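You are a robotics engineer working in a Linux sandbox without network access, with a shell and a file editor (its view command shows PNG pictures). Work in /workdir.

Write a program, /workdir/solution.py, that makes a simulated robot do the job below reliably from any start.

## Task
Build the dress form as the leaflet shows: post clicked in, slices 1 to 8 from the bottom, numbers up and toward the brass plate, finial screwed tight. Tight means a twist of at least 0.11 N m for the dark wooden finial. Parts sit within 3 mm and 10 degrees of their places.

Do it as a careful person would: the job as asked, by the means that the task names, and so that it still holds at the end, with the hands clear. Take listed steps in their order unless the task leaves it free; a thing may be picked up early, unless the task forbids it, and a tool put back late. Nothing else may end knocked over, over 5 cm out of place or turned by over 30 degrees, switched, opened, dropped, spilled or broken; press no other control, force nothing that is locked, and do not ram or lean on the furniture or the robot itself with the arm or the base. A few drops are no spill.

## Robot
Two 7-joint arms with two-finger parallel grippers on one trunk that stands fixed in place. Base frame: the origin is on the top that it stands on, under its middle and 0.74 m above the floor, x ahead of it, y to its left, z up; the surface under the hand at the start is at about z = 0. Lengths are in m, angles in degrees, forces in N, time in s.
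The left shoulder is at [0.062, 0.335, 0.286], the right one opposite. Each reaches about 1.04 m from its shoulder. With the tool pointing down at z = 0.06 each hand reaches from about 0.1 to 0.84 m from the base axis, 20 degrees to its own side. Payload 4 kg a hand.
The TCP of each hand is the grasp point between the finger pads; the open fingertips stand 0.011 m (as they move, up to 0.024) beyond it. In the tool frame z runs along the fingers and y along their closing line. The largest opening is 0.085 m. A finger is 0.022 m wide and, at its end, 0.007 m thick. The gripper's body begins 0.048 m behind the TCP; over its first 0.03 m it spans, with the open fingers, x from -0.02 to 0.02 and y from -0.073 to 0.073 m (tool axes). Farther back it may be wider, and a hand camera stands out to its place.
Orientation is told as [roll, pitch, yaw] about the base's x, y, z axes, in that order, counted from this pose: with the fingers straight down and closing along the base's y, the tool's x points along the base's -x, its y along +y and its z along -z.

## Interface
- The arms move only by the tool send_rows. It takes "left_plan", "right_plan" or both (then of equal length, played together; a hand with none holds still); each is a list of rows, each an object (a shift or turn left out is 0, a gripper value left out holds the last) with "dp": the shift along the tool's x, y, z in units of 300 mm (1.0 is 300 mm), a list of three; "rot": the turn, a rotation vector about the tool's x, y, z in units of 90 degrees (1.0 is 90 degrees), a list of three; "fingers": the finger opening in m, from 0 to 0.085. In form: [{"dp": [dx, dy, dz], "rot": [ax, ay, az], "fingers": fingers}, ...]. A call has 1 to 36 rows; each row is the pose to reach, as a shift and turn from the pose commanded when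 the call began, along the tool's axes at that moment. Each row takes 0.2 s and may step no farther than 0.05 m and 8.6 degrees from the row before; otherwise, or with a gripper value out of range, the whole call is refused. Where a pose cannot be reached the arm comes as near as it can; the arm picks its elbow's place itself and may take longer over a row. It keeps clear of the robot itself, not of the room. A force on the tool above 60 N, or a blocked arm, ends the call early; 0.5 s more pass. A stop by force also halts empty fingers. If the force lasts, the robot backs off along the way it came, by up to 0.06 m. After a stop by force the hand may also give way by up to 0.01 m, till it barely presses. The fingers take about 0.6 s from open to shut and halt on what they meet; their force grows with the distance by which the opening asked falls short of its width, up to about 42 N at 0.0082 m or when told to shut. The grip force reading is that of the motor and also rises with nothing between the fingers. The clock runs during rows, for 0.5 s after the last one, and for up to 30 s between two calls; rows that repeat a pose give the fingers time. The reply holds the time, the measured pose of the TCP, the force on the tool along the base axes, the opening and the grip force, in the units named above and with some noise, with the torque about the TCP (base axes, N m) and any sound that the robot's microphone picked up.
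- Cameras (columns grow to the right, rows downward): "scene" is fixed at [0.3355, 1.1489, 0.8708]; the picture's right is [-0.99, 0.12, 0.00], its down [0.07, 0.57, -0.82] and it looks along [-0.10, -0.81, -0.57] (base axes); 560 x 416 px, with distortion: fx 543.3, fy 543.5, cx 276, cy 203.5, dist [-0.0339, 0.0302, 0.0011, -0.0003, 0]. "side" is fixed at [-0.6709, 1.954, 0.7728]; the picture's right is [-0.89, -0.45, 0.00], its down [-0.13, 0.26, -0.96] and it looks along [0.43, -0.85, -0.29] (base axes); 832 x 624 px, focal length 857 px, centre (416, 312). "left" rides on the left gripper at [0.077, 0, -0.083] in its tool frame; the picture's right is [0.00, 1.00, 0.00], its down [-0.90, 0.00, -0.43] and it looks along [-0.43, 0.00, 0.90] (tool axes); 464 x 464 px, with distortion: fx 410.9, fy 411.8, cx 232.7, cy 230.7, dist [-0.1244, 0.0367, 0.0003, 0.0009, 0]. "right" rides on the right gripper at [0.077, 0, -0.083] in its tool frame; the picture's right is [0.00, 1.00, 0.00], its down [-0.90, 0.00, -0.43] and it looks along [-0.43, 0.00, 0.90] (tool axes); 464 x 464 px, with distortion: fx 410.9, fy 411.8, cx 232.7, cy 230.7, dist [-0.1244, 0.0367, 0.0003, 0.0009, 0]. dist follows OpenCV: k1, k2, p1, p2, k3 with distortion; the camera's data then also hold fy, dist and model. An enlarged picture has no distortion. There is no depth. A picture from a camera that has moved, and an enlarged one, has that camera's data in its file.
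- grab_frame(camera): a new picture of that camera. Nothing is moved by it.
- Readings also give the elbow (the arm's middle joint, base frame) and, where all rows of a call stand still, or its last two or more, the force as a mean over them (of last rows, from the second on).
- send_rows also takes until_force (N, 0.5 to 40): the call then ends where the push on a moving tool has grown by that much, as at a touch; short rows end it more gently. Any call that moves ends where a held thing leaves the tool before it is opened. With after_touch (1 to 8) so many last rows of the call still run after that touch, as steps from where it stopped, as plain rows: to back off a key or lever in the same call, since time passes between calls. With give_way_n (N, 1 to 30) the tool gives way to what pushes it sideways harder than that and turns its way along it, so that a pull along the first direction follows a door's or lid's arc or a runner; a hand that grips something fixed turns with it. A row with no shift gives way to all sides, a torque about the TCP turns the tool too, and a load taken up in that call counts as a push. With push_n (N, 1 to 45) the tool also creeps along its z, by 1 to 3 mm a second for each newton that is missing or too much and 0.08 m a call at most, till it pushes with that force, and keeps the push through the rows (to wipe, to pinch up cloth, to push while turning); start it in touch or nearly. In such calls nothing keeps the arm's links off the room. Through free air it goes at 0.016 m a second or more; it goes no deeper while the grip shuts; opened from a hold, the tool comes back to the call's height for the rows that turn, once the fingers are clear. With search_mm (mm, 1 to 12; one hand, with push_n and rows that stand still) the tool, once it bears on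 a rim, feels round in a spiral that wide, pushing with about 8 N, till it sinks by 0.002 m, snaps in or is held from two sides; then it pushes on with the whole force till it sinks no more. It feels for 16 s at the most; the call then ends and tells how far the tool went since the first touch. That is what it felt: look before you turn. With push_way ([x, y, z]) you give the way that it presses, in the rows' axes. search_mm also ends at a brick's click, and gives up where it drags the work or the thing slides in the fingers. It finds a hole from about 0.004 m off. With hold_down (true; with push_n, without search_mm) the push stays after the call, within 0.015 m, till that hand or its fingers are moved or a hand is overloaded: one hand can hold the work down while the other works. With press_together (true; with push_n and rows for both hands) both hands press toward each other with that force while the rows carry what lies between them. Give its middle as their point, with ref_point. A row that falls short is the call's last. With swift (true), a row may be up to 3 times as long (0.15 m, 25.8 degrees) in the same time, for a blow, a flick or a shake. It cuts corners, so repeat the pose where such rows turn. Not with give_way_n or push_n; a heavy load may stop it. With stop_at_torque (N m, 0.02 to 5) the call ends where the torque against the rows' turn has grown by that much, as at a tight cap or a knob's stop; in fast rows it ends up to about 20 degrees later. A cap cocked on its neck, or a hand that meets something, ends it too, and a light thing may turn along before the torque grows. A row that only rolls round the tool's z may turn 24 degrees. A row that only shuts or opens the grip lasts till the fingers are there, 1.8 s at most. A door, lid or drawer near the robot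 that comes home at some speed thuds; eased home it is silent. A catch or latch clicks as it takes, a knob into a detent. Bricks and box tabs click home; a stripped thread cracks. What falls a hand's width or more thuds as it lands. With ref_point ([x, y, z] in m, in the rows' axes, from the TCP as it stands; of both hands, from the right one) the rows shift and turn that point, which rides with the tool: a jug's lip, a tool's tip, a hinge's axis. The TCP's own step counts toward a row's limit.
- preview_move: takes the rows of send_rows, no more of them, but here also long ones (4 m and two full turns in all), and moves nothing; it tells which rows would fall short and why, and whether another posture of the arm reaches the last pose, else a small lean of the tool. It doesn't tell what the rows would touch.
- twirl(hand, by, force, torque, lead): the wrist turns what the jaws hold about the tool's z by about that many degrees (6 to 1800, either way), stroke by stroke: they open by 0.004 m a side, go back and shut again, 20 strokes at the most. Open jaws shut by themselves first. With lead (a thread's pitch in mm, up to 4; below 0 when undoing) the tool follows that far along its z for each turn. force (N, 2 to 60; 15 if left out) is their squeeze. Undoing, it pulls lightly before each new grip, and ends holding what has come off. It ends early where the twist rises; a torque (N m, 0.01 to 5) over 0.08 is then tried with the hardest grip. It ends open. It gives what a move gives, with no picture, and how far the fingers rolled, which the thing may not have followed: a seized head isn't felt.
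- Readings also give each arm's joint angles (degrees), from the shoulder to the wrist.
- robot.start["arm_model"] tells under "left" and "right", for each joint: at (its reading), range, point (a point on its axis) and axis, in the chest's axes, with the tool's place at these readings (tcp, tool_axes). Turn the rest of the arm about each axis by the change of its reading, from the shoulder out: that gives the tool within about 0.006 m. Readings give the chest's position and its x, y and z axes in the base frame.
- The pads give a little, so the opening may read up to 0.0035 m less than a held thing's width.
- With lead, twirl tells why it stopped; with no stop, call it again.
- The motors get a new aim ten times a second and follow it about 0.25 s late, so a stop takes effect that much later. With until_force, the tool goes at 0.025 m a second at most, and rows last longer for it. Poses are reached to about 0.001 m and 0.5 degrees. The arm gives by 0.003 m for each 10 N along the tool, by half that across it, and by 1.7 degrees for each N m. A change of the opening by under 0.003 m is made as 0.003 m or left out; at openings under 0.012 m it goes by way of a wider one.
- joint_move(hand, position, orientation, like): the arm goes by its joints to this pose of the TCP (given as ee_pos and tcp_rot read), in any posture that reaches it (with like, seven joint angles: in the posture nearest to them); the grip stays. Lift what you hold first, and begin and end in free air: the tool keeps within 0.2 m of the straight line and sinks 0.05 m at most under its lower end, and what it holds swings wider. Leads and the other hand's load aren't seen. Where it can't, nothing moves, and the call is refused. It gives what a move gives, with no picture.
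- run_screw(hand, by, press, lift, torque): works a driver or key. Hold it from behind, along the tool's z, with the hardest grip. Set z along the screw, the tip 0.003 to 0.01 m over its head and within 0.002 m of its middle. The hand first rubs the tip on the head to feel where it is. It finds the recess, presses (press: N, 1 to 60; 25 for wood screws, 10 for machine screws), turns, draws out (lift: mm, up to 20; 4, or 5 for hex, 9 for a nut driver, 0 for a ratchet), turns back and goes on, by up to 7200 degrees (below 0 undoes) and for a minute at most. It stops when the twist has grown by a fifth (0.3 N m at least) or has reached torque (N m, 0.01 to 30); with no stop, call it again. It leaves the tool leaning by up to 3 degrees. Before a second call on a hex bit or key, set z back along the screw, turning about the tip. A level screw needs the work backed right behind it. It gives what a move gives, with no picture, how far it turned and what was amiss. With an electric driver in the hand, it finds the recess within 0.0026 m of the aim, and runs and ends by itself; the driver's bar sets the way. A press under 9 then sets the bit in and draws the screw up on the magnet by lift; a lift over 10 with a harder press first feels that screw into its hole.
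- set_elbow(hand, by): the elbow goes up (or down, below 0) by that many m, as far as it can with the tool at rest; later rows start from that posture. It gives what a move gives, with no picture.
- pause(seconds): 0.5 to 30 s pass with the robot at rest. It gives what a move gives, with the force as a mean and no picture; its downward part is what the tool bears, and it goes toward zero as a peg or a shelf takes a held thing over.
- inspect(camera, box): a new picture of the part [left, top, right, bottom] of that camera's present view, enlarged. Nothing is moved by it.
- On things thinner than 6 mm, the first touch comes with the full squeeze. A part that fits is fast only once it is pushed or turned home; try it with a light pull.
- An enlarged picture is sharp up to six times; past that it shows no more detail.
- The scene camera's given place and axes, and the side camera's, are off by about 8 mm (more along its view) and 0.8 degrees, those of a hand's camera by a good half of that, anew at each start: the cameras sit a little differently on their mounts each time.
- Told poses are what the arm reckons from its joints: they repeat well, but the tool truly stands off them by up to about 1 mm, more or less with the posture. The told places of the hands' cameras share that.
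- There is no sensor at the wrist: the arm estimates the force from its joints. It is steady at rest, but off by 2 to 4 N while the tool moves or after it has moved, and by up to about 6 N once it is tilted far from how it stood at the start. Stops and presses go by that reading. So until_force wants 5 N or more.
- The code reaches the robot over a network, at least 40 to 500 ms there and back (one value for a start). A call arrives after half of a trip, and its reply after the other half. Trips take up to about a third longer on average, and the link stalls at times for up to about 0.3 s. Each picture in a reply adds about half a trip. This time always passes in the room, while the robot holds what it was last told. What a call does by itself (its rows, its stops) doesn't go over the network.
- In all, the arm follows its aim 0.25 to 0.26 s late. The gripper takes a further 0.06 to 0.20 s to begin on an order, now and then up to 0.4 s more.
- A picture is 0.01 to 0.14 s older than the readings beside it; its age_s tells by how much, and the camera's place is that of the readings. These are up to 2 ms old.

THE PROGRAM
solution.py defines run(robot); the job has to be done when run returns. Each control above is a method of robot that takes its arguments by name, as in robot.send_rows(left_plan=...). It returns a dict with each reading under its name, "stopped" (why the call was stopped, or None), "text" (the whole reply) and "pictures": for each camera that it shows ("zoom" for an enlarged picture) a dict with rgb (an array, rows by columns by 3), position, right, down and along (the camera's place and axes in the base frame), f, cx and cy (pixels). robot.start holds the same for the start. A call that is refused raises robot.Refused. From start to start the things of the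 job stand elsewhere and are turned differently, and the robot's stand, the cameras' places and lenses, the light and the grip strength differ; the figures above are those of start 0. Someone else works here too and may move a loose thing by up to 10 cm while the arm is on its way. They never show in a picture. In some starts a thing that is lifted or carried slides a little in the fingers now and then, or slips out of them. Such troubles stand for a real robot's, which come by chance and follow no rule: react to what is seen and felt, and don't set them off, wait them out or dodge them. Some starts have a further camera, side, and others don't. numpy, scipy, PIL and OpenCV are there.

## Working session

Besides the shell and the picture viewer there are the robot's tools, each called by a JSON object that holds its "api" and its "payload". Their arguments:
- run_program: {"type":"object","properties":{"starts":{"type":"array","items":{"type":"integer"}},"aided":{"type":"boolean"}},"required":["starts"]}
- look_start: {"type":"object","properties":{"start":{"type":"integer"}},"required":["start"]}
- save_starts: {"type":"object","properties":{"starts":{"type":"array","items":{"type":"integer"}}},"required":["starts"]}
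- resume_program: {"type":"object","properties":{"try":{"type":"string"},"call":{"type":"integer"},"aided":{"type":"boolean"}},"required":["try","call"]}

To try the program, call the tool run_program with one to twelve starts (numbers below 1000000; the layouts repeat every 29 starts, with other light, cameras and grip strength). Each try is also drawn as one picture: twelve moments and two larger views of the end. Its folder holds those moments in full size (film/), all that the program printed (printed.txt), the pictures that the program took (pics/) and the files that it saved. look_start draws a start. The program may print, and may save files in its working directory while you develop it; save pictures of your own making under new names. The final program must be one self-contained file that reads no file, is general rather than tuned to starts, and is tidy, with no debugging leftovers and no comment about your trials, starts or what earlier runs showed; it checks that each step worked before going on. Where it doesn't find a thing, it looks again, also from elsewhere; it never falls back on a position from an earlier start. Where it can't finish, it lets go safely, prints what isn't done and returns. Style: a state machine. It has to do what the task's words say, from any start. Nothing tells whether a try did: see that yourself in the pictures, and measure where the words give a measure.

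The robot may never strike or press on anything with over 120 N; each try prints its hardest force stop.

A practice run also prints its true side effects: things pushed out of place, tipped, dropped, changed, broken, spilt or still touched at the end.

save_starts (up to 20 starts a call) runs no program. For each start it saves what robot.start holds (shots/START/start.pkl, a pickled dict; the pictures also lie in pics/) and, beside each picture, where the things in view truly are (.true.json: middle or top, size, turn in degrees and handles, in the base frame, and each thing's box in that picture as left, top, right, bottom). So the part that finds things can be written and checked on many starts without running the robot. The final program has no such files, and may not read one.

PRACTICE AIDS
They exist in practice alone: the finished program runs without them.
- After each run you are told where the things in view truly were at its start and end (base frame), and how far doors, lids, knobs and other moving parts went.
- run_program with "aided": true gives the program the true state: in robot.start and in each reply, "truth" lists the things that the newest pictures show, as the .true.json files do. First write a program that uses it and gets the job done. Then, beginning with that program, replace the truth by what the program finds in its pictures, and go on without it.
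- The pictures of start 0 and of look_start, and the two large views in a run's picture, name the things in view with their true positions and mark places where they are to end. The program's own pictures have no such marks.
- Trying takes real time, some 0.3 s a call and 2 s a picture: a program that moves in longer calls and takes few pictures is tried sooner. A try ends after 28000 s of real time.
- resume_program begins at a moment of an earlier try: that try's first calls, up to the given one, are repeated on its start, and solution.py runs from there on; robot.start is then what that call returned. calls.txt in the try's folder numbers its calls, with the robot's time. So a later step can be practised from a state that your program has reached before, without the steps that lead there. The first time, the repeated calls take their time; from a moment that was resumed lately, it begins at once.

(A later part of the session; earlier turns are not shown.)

View /workdir/s229.png

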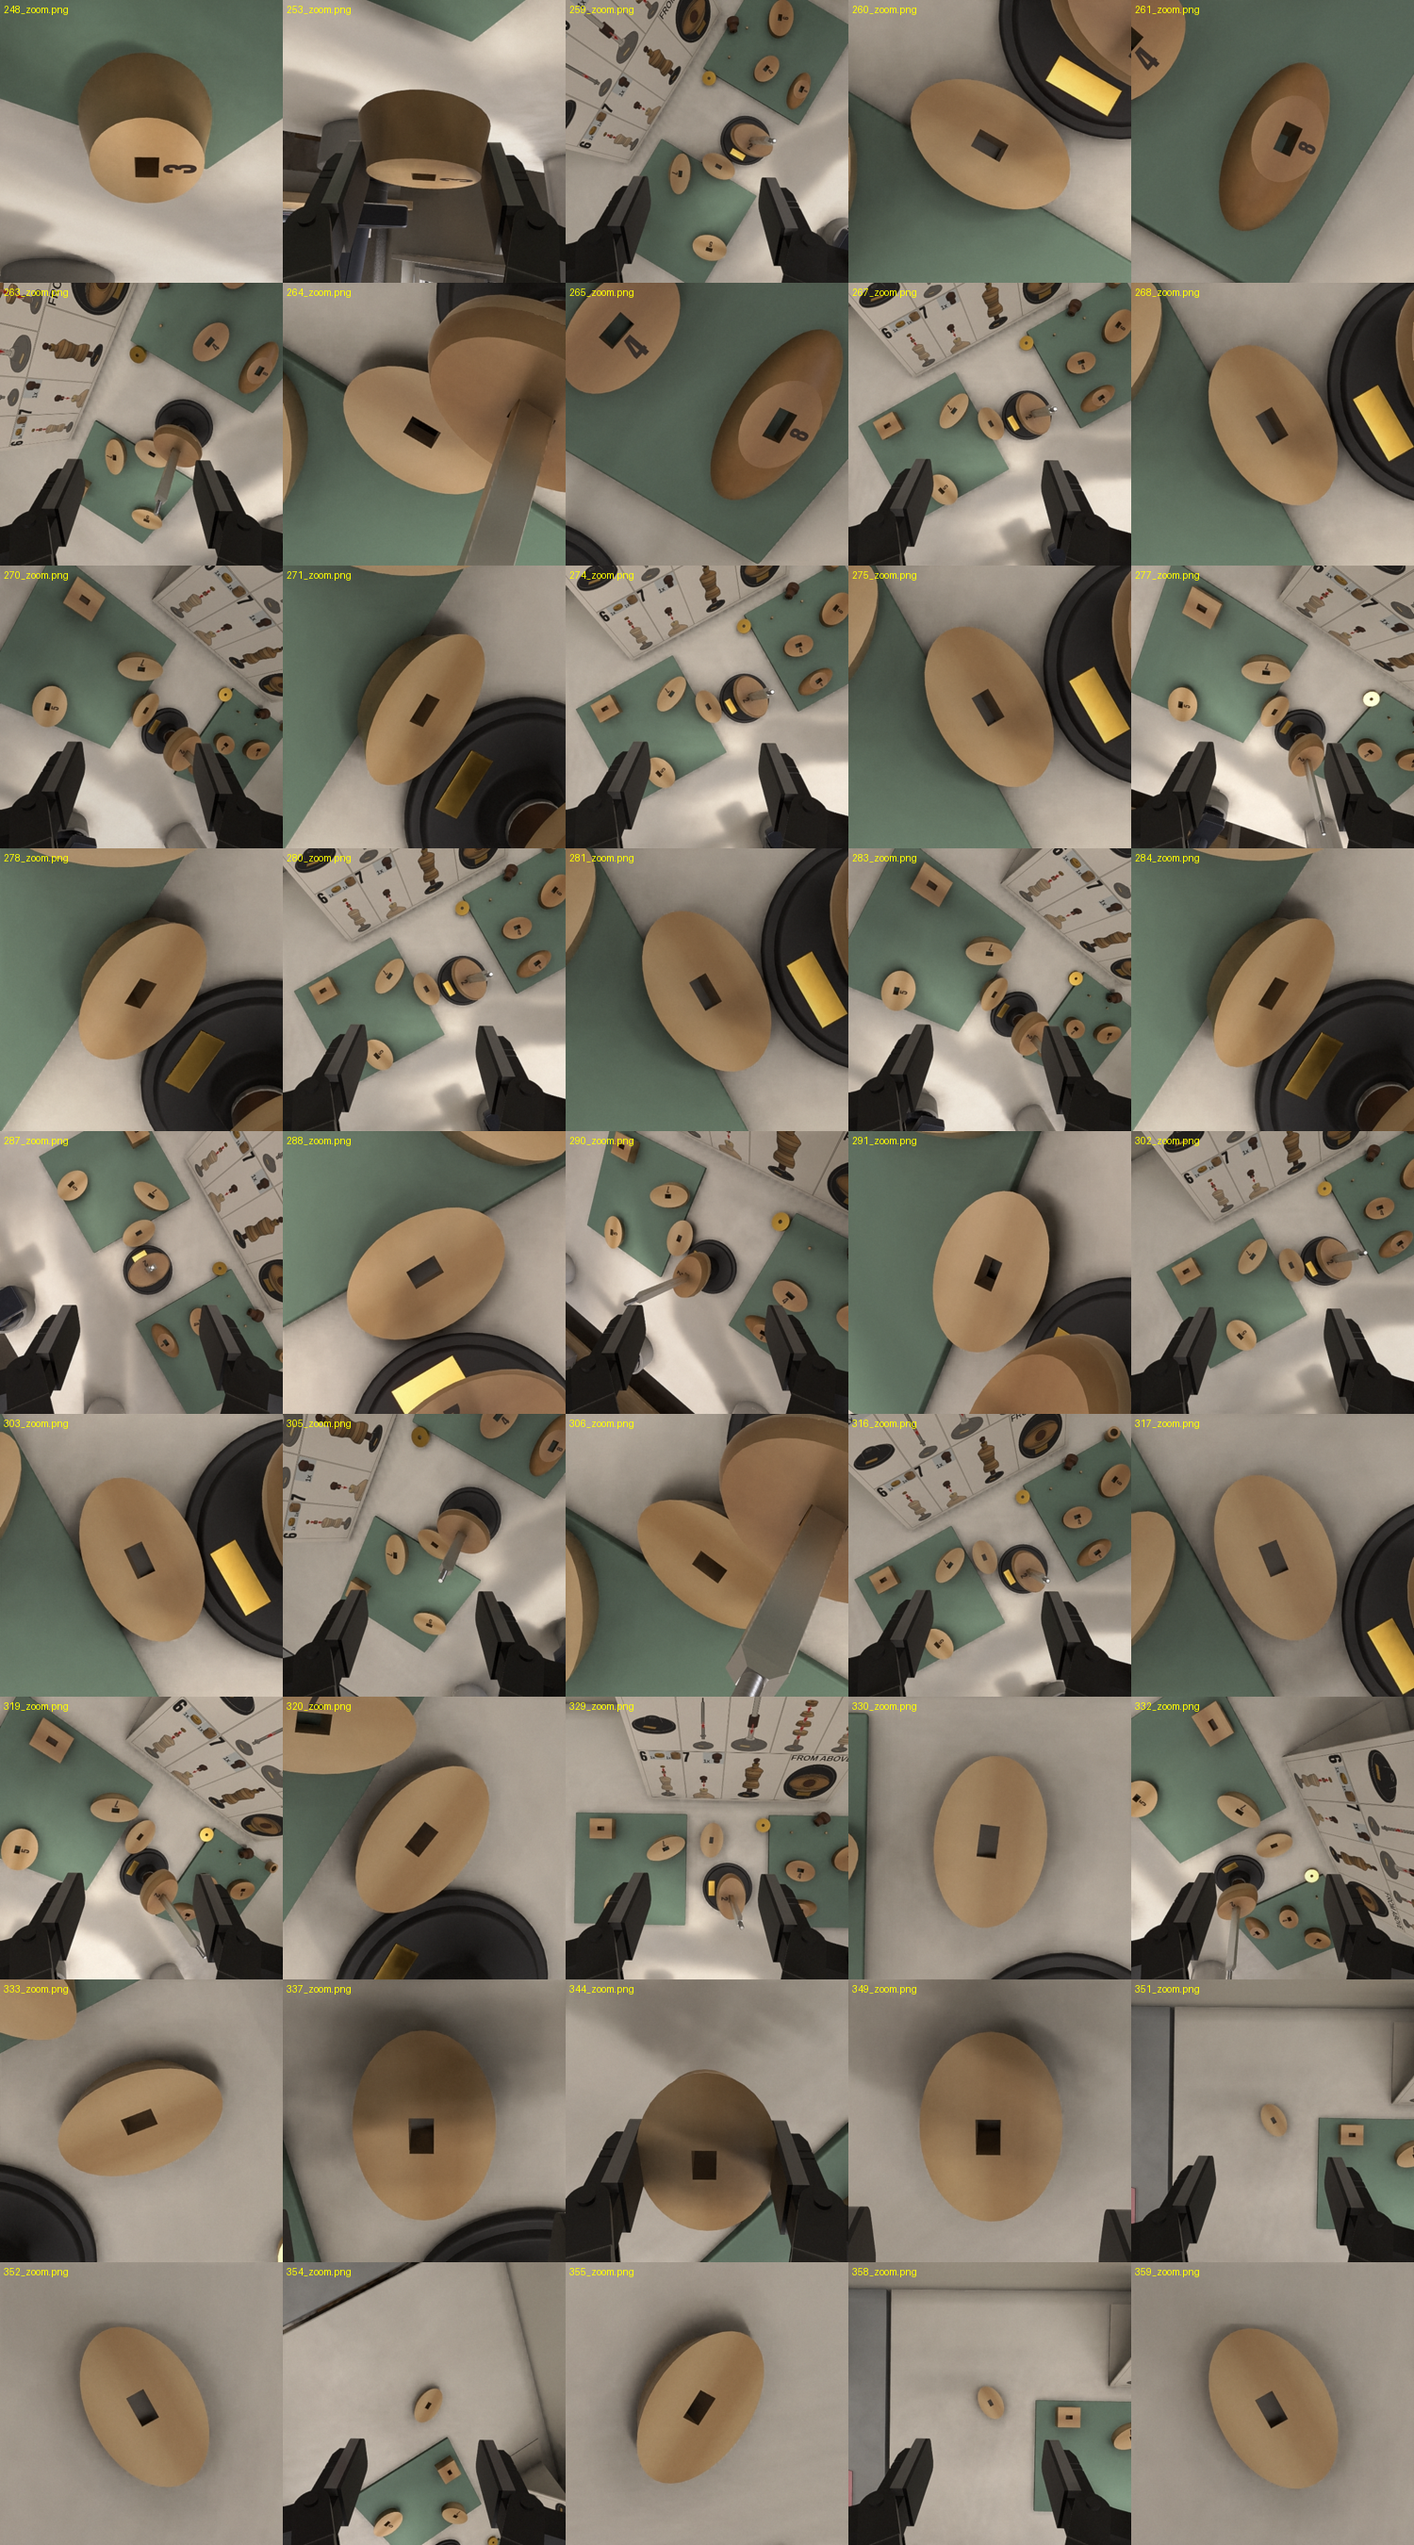

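```bash
cd /workdir && cat src/j_planning.py
```

```text
# --------------------------------------------------------------------------------------------------------------
# Planning: how to take a part, and where to bring it
# --------------------------------------------------------------------------------------------------------------

PAD_WIDTH, PAD_LENGTH, PAD_THICKNESS = 0.022, 0.0375, 0.0075
TIP_ROOM = 1.5 * MM
HOVER, RELEASE, SLIDE = 0.07, 0.009, 0.05
OVER_TIP = 0.02
GOOD_ENOUGH, BEARABLE, DETOUR = 200, 500, 120

# The stretches of each part's axis (mm) that the pads may bear on, each with what it costs to choose it.
HOLDS = {name: [(0, SHAPES[name].height / MM, 0)] for name in SEATS}
HOLDS.update(post=[(62, 78, 0), (87, 103, 5), (112, 128, 25), (137, 153, 60)], sleeve=[(8, 28, 0)],
             finial=[(16.4, 28.4, 0), (0, 12, 80)])

# What each degree of lean costs on the slices that taper so much that a pad's corner may squeeze them out.
SLIPPERY = {'slice 7': 3, 'slice 8': 6}


@dataclass(eq=False)
class Grasp:
    """A tool pose on a part: where the part lies, and in the part's own frame."""
    tool: np.ndarray
    on_part: np.ndarray
    width: float
    opening: float
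    cost: float


@dataclass
class Plan:
    """One carry of a part, to its seat or to a rest on the table from which it can be taken better."""
    arm: Arm
    grasp: Grasp
    rest: np.ndarray | None
    cost: float


def about_middle(shape, axes):
    return pose(axes, shape.middle - axes @ shape.middle)


def slanting_axis(shape):
    """A frame for gripping a tapering slice, rolled so that the slopes which the two pads meet are more alike."""
    below, above = shape.rings[1:3].mean(axis=1)
    return pose(swing_onto(Z, Z + unit(above - below)), below)


def handy_pose(name, body):
    """The pose to plan with: a round part has its y level, and a lying post is rolled as the jaws will roll it."""
    frame, level = body.pose.copy(), axes_along(body.pose[:3, 2], Z)
    if name in ROUND:
        frame[:3, :3] = level
    elif name == 'post' and body.tilt > 45:
        frame[:3, :3] = level @ turn(Z, 90 * round(heading(level.T @ frame[:3, 0]) / 90))
    return frame


def upward(tools):
    """The way up that lies in the plane of the pads."""
    closing = tools[..., :3, 1]
    return unit(Z - closing * closing[..., 2:])


def backed(tools, distance):
    """The tool poses that far back on the way in, which comes half from above and half along the fingers."""
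    moved = tools.copy()
    moved[..., :3, 3] += distance * unit(upward(tools) - tools[..., :3, 2])
    return moved


def withdrawn(tools):
    return tools @ pose(place=(0, 0, -HOVER))


def pad_cover(tools, line, tip):
    """How much of the line of points the pads cover, for each tool pose."""
    local = np.einsum('nji,nkj->nki', tools[:, :3, :3], line - tools[:, None, :3, 3])
    inside = np.minimum(PAD_WIDTH / 2 - np.abs(local[..., 0]),
                        PAD_LENGTH / 2 - np.abs(local[..., 2] - tip + PAD_LENGTH / 2))
    return np.clip(0.4 + inside / (6 * MM), 0, 1).mean(axis=1)


def sameness(tool, other):
    """From 1 for two tool poses that put the fingers in the same places, to 0 for unlike ones."""
    if np.linalg.norm((tool - other)[:3, 3]) > 0.025:
        return 0.0
    closing = angle_between(tool[:3, 1], other[:3, 1])
    return max(1 - max(min(closing, 180 - closing), angle_between(tool[:3, 2], other[:3, 2])) / 45, 0.0)


def seat_poses(name, seat):
    """All poses in which the part sits rightly on its seat."""
    yaws = np.arange(0, 360, 20) if name in ROUND else (0, 180) if name == 'post' else (0,)
    flips = (0, 180) if name in REVERSIBLE else (0,)
    return np.array([seat @ about_middle(SHAPES[name], turn(Z, yaw) @ turn(Y, flip)) for yaw in yaws for flip in flips])


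def suits_seat(name, on_part):
    """The camera has to see the post's tenon, the finial's stem, and down on the disc."""
    lean = np.degrees(np.arctan2(on_part[2, 0], -on_part[2, 2]))
    low, high = {'finial': (-52, 8), 'post': (-53, -20), 'disc': (-12, 48)}.get(name, (-52, 72))
    return low < lean < high or (name in REVERSIBLE and low < (lean % 360) - 180 < high)


def rest_tilts(name):
    """The tilts at which a part may be put down, the most useful first; a slanting slice settles flat."""
    if name.startswith('slice'):
        return (0,), (40, -40, 60, -60), (180,)
    return ((93, -93),) if name == 'post' else ((0, 180) if name in REVERSIBLE else (0,), (92, -92))


def lookout(name, seated, on_part, top):
    """The tool pose, over the form and turned as for the seat, from which the camera sees past the part to the top."""
    tool = seated @ on_part
    tool = shifted(tool, (top[2] + OVER_TIP - apply(seated, SHAPES[name].rings)[..., 2].min()) * Z)
    if name == 'post':
        return shifted(tool, 0.015 * Z - 0.07 * unit(tool[:3, 2] * (1, 1, 0)) + 0.035 * tool[:3, 1])
    sights = apply(inverse(on_part), SHAPES[name].rings) - CAMERA_PLACE
    ray = tool[:3, :3] @ turn(Y, np.degrees(np.arctan2(sights[..., 0], sights[..., 2])).max() + 11) @ Z
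    eye = apply(tool, CAMERA_PLACE)
    return shifted(tool, top - eye + ray * (eye[2] - top[2]) / ray[2] if ray[2] < -0.5 else 0.03 * Z)


class Planner:
    def __init__(self, crew):
        self.crew, self.table = crew, crew.table
        self.tried = []

    def crowding(self, name, tools, opening, slack=0.0):
        """What each tool pose costs for coming close to things; it is infinite where the hand would touch."""
        if not len(tools):
            return np.zeros(0)
        balls = hand_balls(opening)
        balls[:, 3] += 0.5 * MM + 0.04 * (tip_reach(opening) - balls[:, 2])
        beside = ball_gaps(tools, balls, self.table.hindrances(name) + MAST)
        below = ball_gaps(tools, balls, self.table.supports())
        return np.where(np.minimum(beside, below) > -slack, 8000 * np.maximum(0.005 - beside, 0), np.inf)

    def bare_grasps(self, name, frame, stretch, azimuths):
        """Tool poses that bring the pads on a stretch of the part's axis, clear of the floor; their costs and width."""
        shape, (low, high, extra) = SHAPES[name], stretch
        heights = np.linspace(low, high, 9) * MM
        block = min(shape.blocks, key=lambda block: abs(block.frame[2, 3] - heights[4]) - block.half[2])
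        width = 2 * block.half[0 if azimuths[0] == 90 else 1]
        frame = frame @ (slanting_axis(shape) if name in SLIPPERY else pose(place=block.frame[:3, 3] * (1, 1, 0)))
        line, tip = apply(frame, heights[:, None] * Z), tip_reach(width)
        axes = (frame[:3, :3] @ hand_axes(np.array(azimuths)[:, None], np.arange(-180, 180, 5)[None])).reshape(-1, 3, 3)
        axes = axes[(axes[:, 2, 2] < -0.15) & (np.abs(axes[:, 2, 1]) < 0.5)]
        corners = np.array(list(itertools.product((-PAD_WIDTH / 2, PAD_WIDTH / 2), (-1, 1), [tip])))
        corners[:, 1] *= width / 2 + PAD_THICKNESS + 4 * MM
        tools = []
        for depth, spare in itertools.product((3, 8, 13), (0, 2, 5)):
            tool = np.tile(np.eye(4), (len(axes), 1, 1))
            tool[:, :3, :3], tool[:, :3, 3] = axes, line[4] - (tip - depth * MM) * axes[:, :, 2]
            ends = np.einsum('nij,kj->nki', axes, corners) + tool[:, None, :3, 3]
            lack = (self.table.floor(ends) + TIP_ROOM - ends[..., 2]).max(axis=1, initial=0) + spare * MM
            tool[:, :3, 3] += upward(tool) * (lack / upward(tool)[:, 2])[:, None]
            tools.append(tool)
        tools = np.concatenate(tools)
        cover = pad_cover(tools, line, tip)
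        cost = extra + 120 * (1 - cover) + 60 * np.abs(tools[:, 2, 1]) + 15 * (1 + tools[:, 2, 2])
        leans = np.degrees(np.arccos(np.clip(-tools[:, :3, 2] @ frame[:3, 2], -1, 1)))
        cost += SLIPPERY.get(name, 0) * np.maximum(leans - 20, 0) * (frame[2, 2] > 0.5)
        return tools[cover > 0.35], cost[cover > 0.35], width

    def grasps(self, name, body):
        """The ways to take the part that keep clear of all else, the cheapest first."""
        frame, found = handy_pose(name, body), []
        itself = Body(body.shape, frame).solids
        sides = [np.arange(0, 360, 20)] if name in ROUND else [(0, 180), (90, 270)] if name == 'post' else [(0, 180)]
        for stretch, azimuths in itertools.product(HOLDS[name], sides):
            tools, cost, width = self.bare_grasps(name, frame, stretch, azimuths)
            cost += self.crowding(name, tools, width)
            cost[ball_gaps(tools, hand_balls(width + 4 * MM + body.shape.taper / 2), itself) < 0] = np.inf
            for spread, extra in ((0.016, 0), (0.008, 15)):
                opening, rating = max(width, 0.014) + spread, cost + extra
                for back in (0, 0.012, 0.03):
                    clear = np.flatnonzero(np.isfinite(rating))
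                    way = backed(tools[clear], back)
                    rating[clear] += self.crowding(name, way, opening) / 2
                    rating[clear[ball_gaps(way, hand_balls(opening), itself) < 2 * MM]] = np.inf
                for tool, price in zip(tools[np.isfinite(rating)], rating[np.isfinite(rating)]):
                    on_part = inverse(frame) @ tool
                    if name in ROUND:
                        on_part = pose(turn(Z, 90 - heading(on_part[:3, 1]))) @ on_part
                    price += 150 * sum(sameness(tool, old) for part, old in self.tried if part == name)
                    found.append(Grasp(tool, on_part, width, opening, price))
                cost = np.where(rating < cost + extra + 8, np.inf, cost)
        return sorted(found, key=lambda grasp: grasp.cost)

    def seat_path(self, name, seated, on_part):
        """Lookout, over the form, on the seat, and drawn back."""
        tool = seated @ on_part
        top = apply(self.table.foot.pose, (0, 0, SHAPES['foot'].height if name == 'post' else POST_TOP))
        return [lookout(name, seated, on_part, top), shifted(tool, (top[2] - SEATS[name]) * Z), tool, withdrawn(tool)]

    @staticmethod
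    def rest_path(tool):
        return [shifted(tool, HOVER * Z), tool, backed(tool, HOVER)]

    def goal_costs(self, name, grasps, goals, slack=0.0):
        """What it costs the hand to bring the part to each goal pose with each grasp: [grasp, goal]."""
        costs = np.full((len(grasps), len(goals)), np.inf)
        for width in {grasp.width for grasp in grasps}:
            rows = [row for row, grasp in enumerate(grasps) if grasp.width == width]
            tools = (goals @ np.array([grasps[row].on_part for row in rows])[:, None]).reshape(-1, 4, 4)
            cost = np.where(tools[:, 2, 2] < 0.1, 0.0, np.inf)
            for opening in (width, width + RELEASE):
                cost[np.isfinite(cost)] += self.crowding(name, tools[np.isfinite(cost)], opening, slack) / 2
            costs[rows] = cost.reshape(len(rows), -1)
        return costs

    def posture_costs(self, arm, name, paths):
        """What it costs the arm to follow each path; more where its wrist comes near a place that it did not get to."""
        if not paths:
            return np.zeros(0)
        paths, wrist = np.array(paths), (0, 0, -arm.kinematics.hand, 1)
        costs = arm.rate_postures(paths, self.table.solids(name) + self.crew.other(arm).parked_solids)[0].min(axis=1)
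        for tool in arm.unreached:
            costs += 2000 * np.maximum(0.2 - np.linalg.norm((paths[:, 0] - tool) @ wrist, axis=1), 0)
        return costs

    def carries(self, name, grasps, goals, goal_path, most):
        """The plans that take the part to one of the goals, the cheapest first; only the most likely are tried."""
        alike = {}
        for grasp in grasps:
            alike.setdefault((grasp.width, *np.round(grasp.on_part[:3].ravel(), 3) + 0.0), grasp)
        costs = dict(zip(alike, self.goal_costs(name, list(alike.values()), goals)))
        rated = [(grasp, (grasp.width, *np.round(grasp.on_part[:3].ravel(), 3) + 0.0)) for grasp in grasps]
        chosen = {}
        for grasp, key in sorted(rated, key=lambda entry: entry[0].cost + costs[entry[1]].min()):
            if np.isfinite(costs[key].min()):
                roughly = np.round(np.append(grasp.tool[:3, :3], 5 * grasp.tool[:3, 3]), 1) + 0.0
                chosen.setdefault(tuple(roughly), (grasp, key))
        chosen, plans = list(chosen.values())[:400], []
        for arm in self.crew.arms:
            picks = self.posture_costs(arm, name, [[backed(g.tool, HOVER), g.tool] for g, _ in chosen])
            order = np.argsort(picks + [grasp.cost + costs[key].min() for grasp, key in chosen])
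            known = {}
            for pick, (grasp, key) in ((picks[index], chosen[index]) for index in order if np.isfinite(picks[index])):
                usable = np.flatnonzero(np.isfinite(costs[key]))
                if key not in known and sum(map(len, known.values())) < most:
                    paths = [goal_path(name, goals[i], grasp.on_part) for i in usable]
                    known[key] = self.posture_costs(arm, name, paths)
                plans += [Plan(arm, grasp, goals[i], grasp.cost + pick + costs[key][i] + place)
                          for i, place in zip(usable, known.get(key, [])) if np.isfinite(place)]
        return sorted(plans, key=lambda plan: plan.cost)

    def plan(self, name, body, rests=2):
        """The next carry of a part on its way to its seat, with so many rests between at the most; or None."""
        grasps = self.grasps(name, body)
        final = [grasp for grasp in grasps if suits_seat(name, grasp.on_part)]
        direct = self.carries(name, final, seat_poses(name, self.table.seat(name)), self.seat_path, 150)
        options = [Plan(plan.arm, plan.grasp, None, plan.cost) for plan in direct[:1]]
        if rests and not (options and options[0].cost < GOOD_ENOUGH):
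            for further, tilts in enumerate(rest_tilts(name)):
                options += self.by_way_of_rest(name, grasps, tilts, min(further, rests - 1))
                if any(option.cost < BEARABLE for option in options):
                    break
        return min(options, key=lambda plan: plan.cost, default=None)

    def to_free_spot(self, name, grasps, attitudes):
        """The plans that put the part down at a roomy place in one of the attitudes, turned any way."""
        shape, solids = SHAPES[name], self.table.hindrances(name)
        goals = [resting(shape, turn(Z, yaw) @ axes, spot, spot[2]).pose
                 for spot in self.table.free_spots(name, 4) for yaw in range(0, 360, 30) for axes in attitudes]
        goals = np.array([goal for goal in goals if distances(apply(goal, shape.points[::9]), solids).min() > 0.01])
        if not len(goals):
            return []
        return self.carries(name, grasps[:900], goals, lambda _, rest, on_part: self.rest_path(rest @ on_part), 500)

    def out_of_corner(self, name, body):
        """A plan that only gets the part to where there is more room, as it lies; or None."""
        return next(iter(self.to_free_spot(name, self.grasps(name, body), [handy_pose(name, body)[:3, :3]])), None)

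    def slides(self, name, body):
        """The paths (above, on, moved) on which the shut fingertips can drag a hemmed-in part to more room."""
        table, points = self.table, apply(body.pose, body.shape.points[::5])
        solids = table.hindrances(name) + table.foot.solids + MAST + [arm.kinematics.column for arm in self.crew.arms]
        ways = direction(np.arange(0, 360, 15))[:, None] * np.linspace(0, SLIDE, 9)[:, None]
        moved = points + ways[:, :, None]
        room, sunk = distances(moved, solids).min(axis=2), (table.floor(moved, 0) - moved[..., 2]).max(axis=2)
        free = (room > np.minimum(room[:, :1], 4 * MM) - MM) & (sunk < np.maximum(sunk[:, :1], 0) + 2 * MM)
        gain = np.cumprod(free, axis=1) * (room - room[:, :1])
        if gain.max() < 5 * MM:
            return []
        way, top = ways.reshape(-1, 3)[gain.argmax()], points[points[:, 2] > points[:, 2].max() - 3 * MM].mean(axis=0)
        axes = hand_axes(np.arange(0, 360, 30)[:, None], np.array([0, -20, 20])[None]).reshape(-1, 3, 3)
        tools = np.array([pose(tool_axes, top - tip_reach(0) * tool_axes[:, 2]) for tool_axes in axes])
        clear = self.crowding(name, tools, 0) + self.crowding(name, shifted(tools, way), 0)
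        return [[shifted(tool, HOVER * Z), tool, shifted(tool, way)] for tool in tools[clear < clear.min() + 20]]

    def by_way_of_rest(self, name, grasps, tilts, rests):
        attitudes = [turn(Y, tilt) @ turn(Z, roll) for tilt in tilts for roll in ((0, 90) if name == 'post' else (0,))]
        options, tried = [], []
        for plan in self.to_free_spot(name, grasps, attitudes):
            body = self.table.settled(name, Body(SHAPES[name], plan.rest))
            look = np.append(body.middle, body.pose[:3, 2] if name in ROUND else body.pose[:3, :3])
            if len(options) < 3 and len(tried) < 10 and all(np.abs(look - old).max() > 0.1 for old in tried):
                tried.append(look)
                onward = self.plan(name, body, rests)
                if onward:
                    options.append(Plan(plan.arm, plan.grasp, plan.rest, plan.cost + onward.cost / 2 + DETOUR))
        return options
```

```bash
cd /workdir && cat src/k_job.py
```

```text
# --------------------------------------------------------------------------------------------------------------
# The job, as a state machine: each state does one step, checks it, and returns the next state
# --------------------------------------------------------------------------------------------------------------

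TOUCH, BEARING = 7.0, 15.0
SQUEEZE = 0.009
PUSHES = (18, 25, 32, 39, 45, 45)
TWIST, MOST_TURNING, LAST_TURN = 0.14, 2700, 12
FINIAL_HOLD = 0.0324
PLAIN_POSTURE = (0, 20, 0, 90, 0, 70, 0)  # Near to these joint angles the shoulder keeps still while the wrist rolls.
MOST_TROUBLES, MOST_RESTS = 12, 6

# Where to try for a hole (mm), along the camera's view, in which it judges less well, and across it.
PROBES = sorted(((0.5 * i, 0.8 * j) for i in range(-7, 8) for j in range(-2, 3) if (i + j) % 2 == 0),
                key=lambda probe: np.hypot(probe[0] / 2, probe[1]))[:21]

# How a held part may have slid (mm) and tipped (degrees) between the pads.
SLIPS = [(0, 0), (4, 0), (-4, 0), (8, 0), (-8, 0), (12, 0), (6, 12), (6, -12), (16, 0), (14, 12), (14, -12)]


def without_spin(old, body):
    """The body's pose, turned about its own axis so as to be as like the old pose as it can be."""
    return pose(swing_onto(old[:3, 2], body.pose[:3, 2]) @ old[:3, :3], body.pose[:3, 3])


class Job:
    def __init__(self, robot):
        self.crew = Crew(robot)
        self.table, self.planner = self.crew.table, Planner(self.crew)
        self.name, self.plan, self.arm = 'post', None, self.crew.right
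        self.on_part = self.width = self.squeezed_to = self.seated = None
        self.troubles, self.rests, self.searches = dict.fromkeys(SEATS, 0), 0, 0
        self.last_seen = np.array([0.37, 0.1])
        self.form_in_doubt = self.tight = False

    def run(self, state):
        while state:
            snapshot(self, state)  # DEV
            try:
                state = state()
            except Trouble as trouble:
                print(f'{self.name}: {trouble}')
                log('TROUBLE', self.name, trouble)  # DEV
                self.troubles[self.name] += 1
                state = self.recover if self.troubles[self.name] < MOST_TROUBLES else self.give_up

    @property
    def shape(self):
        return SHAPES[self.name]

    @property
    def held(self):
        return Body(self.shape, self.arm.tool @ inverse(self.on_part))

    @property
    def holding(self):
        return self.on_part is not None and self.arm.opening > self.squeezed_to + 3 * MM

    @property
    def clicked(self):
        return any(re.search('snap|click', sound) for sound in self.arm.link.sounds)

    def close_up(self, body):
        return self.arm.camera.shoot(body.middle, np.linalg.norm(body.shape.half[[0, 2]]) + 0.012)

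    def hold(self, on_part):
        """Note how the hand holds the part; None when it is empty."""
        self.on_part, self.arm.load = on_part, np.zeros((0, 4))
        if on_part is not None:
            points = apply(inverse(on_part), self.shape.points[::len(self.shape.points) // 60])
            self.arm.load = np.column_stack([points, np.full(len(points), 2 * MM)])

    def check_hold(self):
        if not self.holding:
            raise Trouble('it slipped out of the fingers')

    def look_in_hand(self, covers=()):
        """Measure how the part lies in the fingers."""
        self.check_hold()
        tool, shape = self.arm.tool, POST_END if self.name == 'post' else self.shape
        before, pads = Body(shape, self.held.pose), tool @ pose(place=(0, 0, 0.012))
        play = (0.002, 0.0005, 0.002, 0.5, 4, 0.5) if self.name == 'post' else (0.004, 0.001, 0.004, 4, 8, 4)
        picture, fits = self.close_up(before), []
        for slide, tip in SLIPS:
            tipped = pads @ pose(turn(Y, tip)) @ inverse(pads) @ before.pose
            body = Body(shape, shifted(tipped, -slide * MM * before.pose[:3, 2]))
            fits.append(fit(body, [picture], play, NARROWING[1:], covers, about=pads))
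            if body.match > 0.75:
                break
        body = fit(max(fits, key=lambda body: body.match), [picture], play, NARROWING[3:], covers, about=pads)
        log('in hand', round(body.match, 2), (body.middle - before.middle) @ tool[:3, :3] * 1000, rotation_vector((inverse(before.pose) @ body.pose)[:3, :3]))  # DEV
        seen_as('hand', picture, body)  # DEV
        if body.match < 0.4:
            raise Trouble('it is not seen in the fingers')
        self.hold(inverse(without_spin(before.pose, body) if self.name in ROUND else body.pose) @ tool)

    def sink(self, goal, step, force=TOUCH):
        """Go gently straight to the goal, or to a touch before it. Returns how far above it the hand is."""
        self.arm.glide(goal, step=step, until_force=force)
        return self.arm.tool[2, 3] - goal[2, 3]

    def let_go(self):
        self.arm.grip(max(self.width + RELEASE + MM, 0.02))
        self.hold(None)

    def seen_at(self, frame, within=8 * MM):
        """The part as the hand's camera sees it close to that pose on the form, or None."""
        expected = Body(self.shape, frame)
        picture, covers = self.close_up(expected), [body for body in self.table.form if body.shape is not self.shape]
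        sureness, body = find_seated(self.name, frame, picture, covers)
        seen_as('seated', picture, body)  # DEV
        log('SEATED', self.name, round(body.match, 2), round(sureness, 2), (body.middle - expected.middle) * 1000, rotation_vector((inverse(frame) @ body.pose)[:3, :3]))  # DEV
        there = body.match > 0.5 and sureness > 0.35 and np.linalg.norm(body.middle - expected.middle) < within
        return body if there else None

    # The states

    def look_around(self):
        """Calibrate each camera, and survey the table on its side."""
        crew, table = self.crew, self.table
        for self.arm in (crew.right, crew.left):
            if not self.arm.calibrated:
                crew.calibrate(self.arm)
                log('cal', self.arm.name, self.arm.camera.correction[:3, 3], rotation_vector(self.arm.camera.correction[:3, :3]), table.foot.pose[:3, 3])  # DEV
            if not table.leaflet:
                crew.find_leaflet(self.arm)
            if self.arm.name in table.unseen:
                crew.survey(self.arm, np.array([0.37, table.middle + 0.24 * self.arm.side]), 70 * self.arm.side)
                del table.unseen[self.arm.name]
        table.unseen.clear()
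        return self.choose

    def choose(self):
        """Plan the next carry of the part whose turn it is."""
        waiting = [name for name in SEATS if name not in self.table.built]
        if self.form_in_doubt:
            return self.check_form
        if not waiting:
            return self.finish if self.tight else self.screw_on
        self.name = waiting[0]
        if self.name not in self.table.loose:
            return self.search
        body = self.table.loose[self.name]
        self.last_seen = body.middle[:2]
        self.plan = self.planner.plan(self.name, body) or self.planner.out_of_corner(self.name, body)
        if not self.plan and self.troubles[self.name] > 1 and self.rests < MOST_RESTS:
            return self.slide
        if not self.plan or (self.plan.rest is not None and self.rests >= MOST_RESTS):
            del self.table.loose[self.name]
            raise Trouble('there is no way to take it')
        self.arm = self.plan.arm
        log('PLAN', self.name, self.arm.name, 'lean', round(np.degrees(np.arctan2(self.plan.grasp.on_part[2, 0], -self.plan.grasp.on_part[2, 2]))), 'cost', round(self.plan.cost), 'rest', None if self.plan.rest is None else self.plan.rest[:3, 3], self.plan.grasp.on_part[:3, 3] * 1000, self.plan.grasp.opening)  # DEV
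        return self.approach

    def search(self):
        """Look for the part: where it last was, then all over the table from changing sides, and then on the form."""
        table = self.table
        places = [(0.37, 0.24), (0.37, -0.24), (0.3, 0), (0.4, 0.45), (0.4, -0.45), (0.18, 0.15), (0.18, -0.15)]
        places = [np.array([x, table.middle + y]) for x, y in places]
        places = [self.last_seen] + sorted(places, key=lambda place: np.linalg.norm(place - self.last_seen))
        for place in places:
            self.searches += 1
            self.arm = self.crew.nearest(place)
            with suppress(NoWay):
                self.crew.survey(self.arm, place, self.arm.side * (70, 0, -60, 110, 35)[self.searches % 5])
            if self.name in table.loose:
                return self.choose
        table.forget_parts()
        self.form_in_doubt = True
        raise Trouble('it was not found')

    def slide(self):
        """Drag a part that the fingers cannot get round to where it has more room."""
        paths = self.planner.slides(self.name, self.table.loose[self.name])
        self.rests += 1
        if not paths:
            del self.table.loose[self.name]
            raise Trouble('it is hemmed in')
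        arm = self.arm = self.crew.nearest(self.last_seen)
        arm.grip(0)
        _, start, end = paths[self.crew.travel(arm, paths)]
        del self.table.loose[self.name]
        arm.glide(shifted(start, 0.025 * Z))
        if self.sink(shifted(start, -5 * MM * Z), 0.003) < 15 * MM:
            arm.press(shifted(arm.aim, (end - start)[:3, 3]), TOUCH, step=0.004)
        arm.glide(shifted(arm.aim, HOVER * Z), opening=0.06)
        self.last_seen = end[:2, 3]
        return self.search

    def approach(self):
        """Go over the part, and see that it still lies where it did."""
        table, arm, grasp = self.table, self.arm, self.plan.grasp
        known = table.loose[self.name]
        self.planner.tried.append((self.name, grasp.tool))
        arm.grip(grasp.opening)
        self.crew.travel(arm, [[backed(grasp.tool, HOVER), grasp.tool]])
        picture, covers = self.close_up(known), table.bodies(self.name)
        tilting = 0.02 if self.name == 'post' else 5
        body = Body(self.shape, known.pose)
        for rising, reaches in ((0.0005, NARROWING), (0.0001, NARROWING[3:])):
            table.settle(fit(body, [picture], (0.01, 0.01, rising, tilting, tilting, 10), reaches, covers))
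        seen_as('look', picture, body)  # DEV
        change = (body.pose if self.name.startswith('slice') else without_spin(known.pose, body)) @ inverse(known.pose)
        log('look', round(body.match, 2), (body.middle - known.middle) * 1000, rotation_vector(change[:3, :3]), 'tilt', round(body.tilt))  # DEV
        table.loose[self.name], grasp.tool = body, change @ grasp.tool
        off = np.linalg.norm(body.middle - known.middle) > 6 * MM
        if body.match < (0.7 if off else 0.5):
            del table.loose[self.name]
        if off or self.name not in table.loose:
            raise Trouble('it does not lie where it did')
        return self.take

    def take(self):
        """Close the fingers on the part and lift it."""
        arm, grasp, taper = self.arm, self.plan.grasp, self.shape.taper
        del self.table.loose[self.name]
        arm.glide(backed(grasp.tool, 0.04))
        reached = self.sink(grasp.tool, 0.005) < 2.5 * MM
        self.squeezed_to = grasp.width - taper / 2 - SQUEEZE if self.name != 'post' else 0
        if reached:
            arm.grip(self.squeezed_to)
        if not (reached and -4 * MM - 0.6 * taper < arm.opening - grasp.width < 3 * MM):
            arm.grip(grasp.opening)
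            arm.glide(backed(grasp.tool, HOVER))
            raise Trouble('the fingers did not get hold of it')
        self.width = arm.opening
        self.hold(grasp.on_part)
        arm.glide(shifted(grasp.tool, 0.01 * Z), shifted(grasp.tool, HOVER * Z), step=0.012)
        self.check_hold()
        if self.plan.rest is None:
            self.look_in_hand()
            return self.carry
        self.rests += 1
        return self.put_down

    def put_down(self):
        """Put the part down on its rest, or else back where it lay, to take it anew."""
        table, arm, grasp = self.table, self.arm, self.plan.grasp
        tool = grasp.tool if self.plan.rest is None else self.plan.rest @ grasp.on_part
        self.crew.travel(arm, [self.planner.rest_path(tool)])
        self.last_seen = tool[:2, 3]
        self.check_hold()
        with suppress(Trouble):
            self.look_in_hand()
        points = apply(tool @ inverse(self.on_part), self.shape.points)
        tool = shifted(tool, (table.floor(points, -3 * MM) - points[:, 2]).max(initial=0) * Z)
        arm.glide(shifted(tool, 0.012 * Z))
        self.sink(shifted(tool, -0.5 * MM * Z), 0.002)
        body = table.settled(self.name, self.held)
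        self.let_go()
        arm.glide(backed(arm.aim, HOVER))
        picture = self.close_up(body)
        fit(body, [picture], (0.02, 0.02, 0.001, 0.5, 0.5, 20), covers=table.bodies())
        log('put down', round(body.match, 2), body.middle, body.tilt)  # DEV
        seen_as('rest', picture, body)  # DEV
        if body.match > 0.6:
            table.loose[self.name] = table.settle(body)
        return self.choose

    def carry(self):
        """Bring the part to the form, and see exactly where the post's tip, or the foot's slot, is."""
        table, arm, name = self.table, self.arm, self.name
        goals = seat_poses(name, table.seat(name))
        costs = self.planner.goal_costs(name, [Grasp(arm.tool, self.on_part, self.width, 0, 0)], goals, 4 * MM)[0]
        if not np.isfinite(costs.min()) or abs((self.on_part - self.plan.grasp.on_part)[2, 3]) > 0.011:
            raise Trouble('it has shifted too far in the fingers')
        goals = goals[costs <= costs.min() + 30]
        seated = goals[self.crew.travel(arm, [self.planner.seat_path(name, goal, self.on_part) for goal in goals])]
        self.look_in_hand(table.form)
        self.form_in_doubt, foot = True, table.foot
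        if name == 'post':
            picture = arm.camera.shoot(foot.middle, 0.07)
            seen = fit(Body(foot.shape, foot.pose), [picture], (0.005, 0.005, 2e-4, 0.05, 0.05, 3), covers=[self.held])
        else:
            picture = arm.camera.shoot(apply(foot.pose, (0, 0, POST_TOP - 0.011)), 0.028)
            seen = find_post_top(picture, foot.pose, table.built, self.held)
        stands = pose(turn(Z, heading(seen.pose[:3, 0])), np.append(seen.middle[:2], foot.pose[2, 3]))
        seen_as('top', picture, seen)  # DEV
        log('top', round(seen.match, 2), (stands - foot.pose)[:3, 3] * 1000, round(heading((inverse(foot.pose) @ stands)[:3, 0]), 1))  # DEV
        if seen.match < 0.5:
            raise Trouble('the form is not seen where it stood')
        self.seated = stands @ inverse(foot.pose) @ seated
        foot.pose = between(foot.pose, stands, 0.5)
        return self.click_in if name == 'post' else self.thread

    def over(self, top, height, offset=(0, 0, 0)):
        """The tool pose that holds the part as on its seat, but with its underside that far over the top."""
        return shifted(self.seated @ self.on_part, (top + height - SEATS[self.name]) * Z + offset)

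    def feel_in(self, top, depth):
        """Lower the part by the depth past the top; where it bears on the rim, lift it and try again close by."""
        aside = unit((self.seated @ self.on_part)[:3, 1] * (1, 1, 0))
        self.arm.glide(self.over(top, OVER_TIP))
        for ahead, side in PROBES:
            offset = MM * (ahead * np.cross(aside, Z) + side * aside)
            self.look_in_hand(self.table.form)
            self.arm.glide(self.over(top, 0.006, offset), self.over(top, 0.0025, offset), step=0.008)
            if self.sink(self.over(top, -depth, offset), 0.0015) < 2 * MM:
                self.seated = shifted(self.seated, offset)
                return
            log('blocked at', self.held.pose[:3, 3], offset)  # DEV
            self.arm.glide(self.over(top, 0.008, offset), step=0.01)
        raise Trouble('it does not go in')

    def click_in(self):
        """Bring the tenon into the foot's slot, and push, harder and harder, till it is heard to click."""
        arm = self.arm
        arm.link.sounds.clear()
        self.feel_in(SHAPES['foot'].height, 0.012)
        self.sink(self.over(SEATS['post'], 0), 0.002)
        for force in PUSHES:
            arm.press(arm.aim, force, rest=8)
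            if self.clicked:
                log('snap at', force, self.held.pose[:3, 3])  # DEV
                return self.leave
        arm.glide(shifted(arm.aim, -0.015 * Z), arm.aim, step=MM)
        if not self.clicked:
            raise Trouble('it did not click in')
        return self.leave

    def thread(self):
        """Lower the part over the post's tip and down to its seat."""
        seat = SEATS[self.name]
        self.feel_in(POST_TOP, min(0.03, POST_TOP - seat))
        for _ in range(3):
            if self.sink(self.over(seat, -MM), 0.005) < 7 * MM:
                return self.leave
            log('jammed at', self.held.pose[:3, 3])  # DEV
            self.look_in_hand(self.table.form)
            self.arm.glide(self.over(self.held.pose[2, 3], 2 * MM), step=0.003)
        raise Trouble('it does not go down the post')

    def leave(self):
        """Let go, draw back, and see that the part sits on its seat."""
        self.let_go()
        self.arm.glide(withdrawn(self.arm.aim), step=0.015)
        self.last_seen = self.seated[:2, 3]
        if not self.seen_at(self.seated):
            raise Trouble('it is not seen on its seat')
        self.form_in_doubt = False
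        return self.tick_off

    def tick_off(self):
        self.table.built.append(self.name)
        self.rests = 0
        for arm in self.crew.arms:
            arm.unreached.clear()
        return self.choose

    def check_form(self):
        """After a trouble at the form, see where it stands."""
        table, name = self.table, self.name
        self.form_in_doubt = False
        self.arm = self.crew.find_form()
        log('form at', table.foot.pose[:3, 3], heading(table.foot.pose[:3, 0]), table.foot.match)  # DEV
        if name not in table.missing():
            return self.choose
        if name == 'post':
            return self.tick_off if self.clicked else self.choose
        return self.check_seat

    def check_seat(self):
        """Look down on the form from close by, from two sides: the part may have come to its seat after all."""
        seat = self.table.seat(self.name)
        front, distance = heading(seat[:3, :3] @ PLATE), POST_TOP - SEATS[self.name] + 0.2
        for _ in range(2):
            self.searches += 1
            with suppress(NoWay):
                self.crew.look_from(self.arm, seat[:3, 3], distance, front + (0, 60, -60)[self.searches % 3], 25)
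                if self.seen_at(seat):
                    return self.tick_off
        return self.choose

    def screw_on(self):
        """Take the finial from straight above, and run it down the thread."""
        arm, seat = self.arm, self.table.seat('finial')
        tools = [seat @ pose(hand_axes(azimuth, 0), FINIAL_HOLD * Z) for azimuth in range(0, 360, 30)]
        arm.grip(0.045)
        tool = tools[self.crew.travel(arm, [[withdrawn(tool)] for tool in tools], PLAIN_POSTURE)]
        self.form_in_doubt = True
        finial = self.seen_at(seat) or self.seen_at(shifted(seat, -THREAD_LENGTH * Z))
        if not finial:
            self.table.built.remove('finial')
            raise Trouble('it is not seen on the post')
        self.seated = pose(seat[:3, :3], np.append(finial.middle[:2], seat[2, 3] - THREAD_LENGTH))
        if self.sink(shifted(tool, finial.middle - Body(self.shape, seat).middle), 0.005) > 2.5 * MM:
            raise Trouble('the fingers do not get round it')
        arm.twirl(MOST_TURNING, TWIST)
        return self.tighten

    def tighten(self):
        """Turn the finial on a little, bearing down so that the form cannot follow, and try that it takes the twist."""
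        arm = self.arm
        arm.grip(0)
        taut = arm.opening > 0.02
        if taut:
            arm.press(arm.aim, BEARING, rest=4)
            arm.press(arm.aim @ pose(turn(Z, LAST_TURN)), BEARING, rest=3)
            arm.grip(0.04)
            taut = arm.twirl(30, TWIST)
        arm.grip(0.045)
        arm.glide(withdrawn(arm.aim), step=0.015)
        if not (taut and self.seen_at(self.seated, within=4 * MM)):
            raise Trouble('it is not screwed down tight')
        self.tight = True
        return self.finish

    def recover(self):
        """Get clear of the form, and put back what the hand holds."""
        table, arm = self.table, self.arm
        if self.on_part is not None and not self.holding:
            self.last_seen = arm.tool[:2, 3]
            self.let_go()
        if self.on_part is None:
            return self.look_around if table.unseen else self.choose
        part = self.held.pose
        if np.linalg.norm((part - table.foot.pose)[:2, 3]) < 0.02:
            top = SHAPES['foot'].height if self.name == 'post' else POST_TOP
            self.sink(shifted(arm.aim, max(top + OVER_TIP - part[2, 3], 0) * Z), 0.005, 15)
        self.plan.rest = None
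        return self.put_down

    def finish(self):
        self.crew.clear_away()
        print('The dress form is built.')

    def give_up(self):
        """Let go safely, and tell what is not done."""
        for step in (self.recover, self.put_down, self.let_go):
            with suppress(Trouble):
                if self.on_part is not None:
                    step()
        self.crew.clear_away()
        undone = [name for name in SEATS if name not in self.table.built] + ['tightening the finial'] * (not self.tight)
        print('Not done:', ', '.join(undone))


def run(robot):
    robot = Spy(robot)  # DEV
    job = Job(robot)
    job.run(job.look_around)
```

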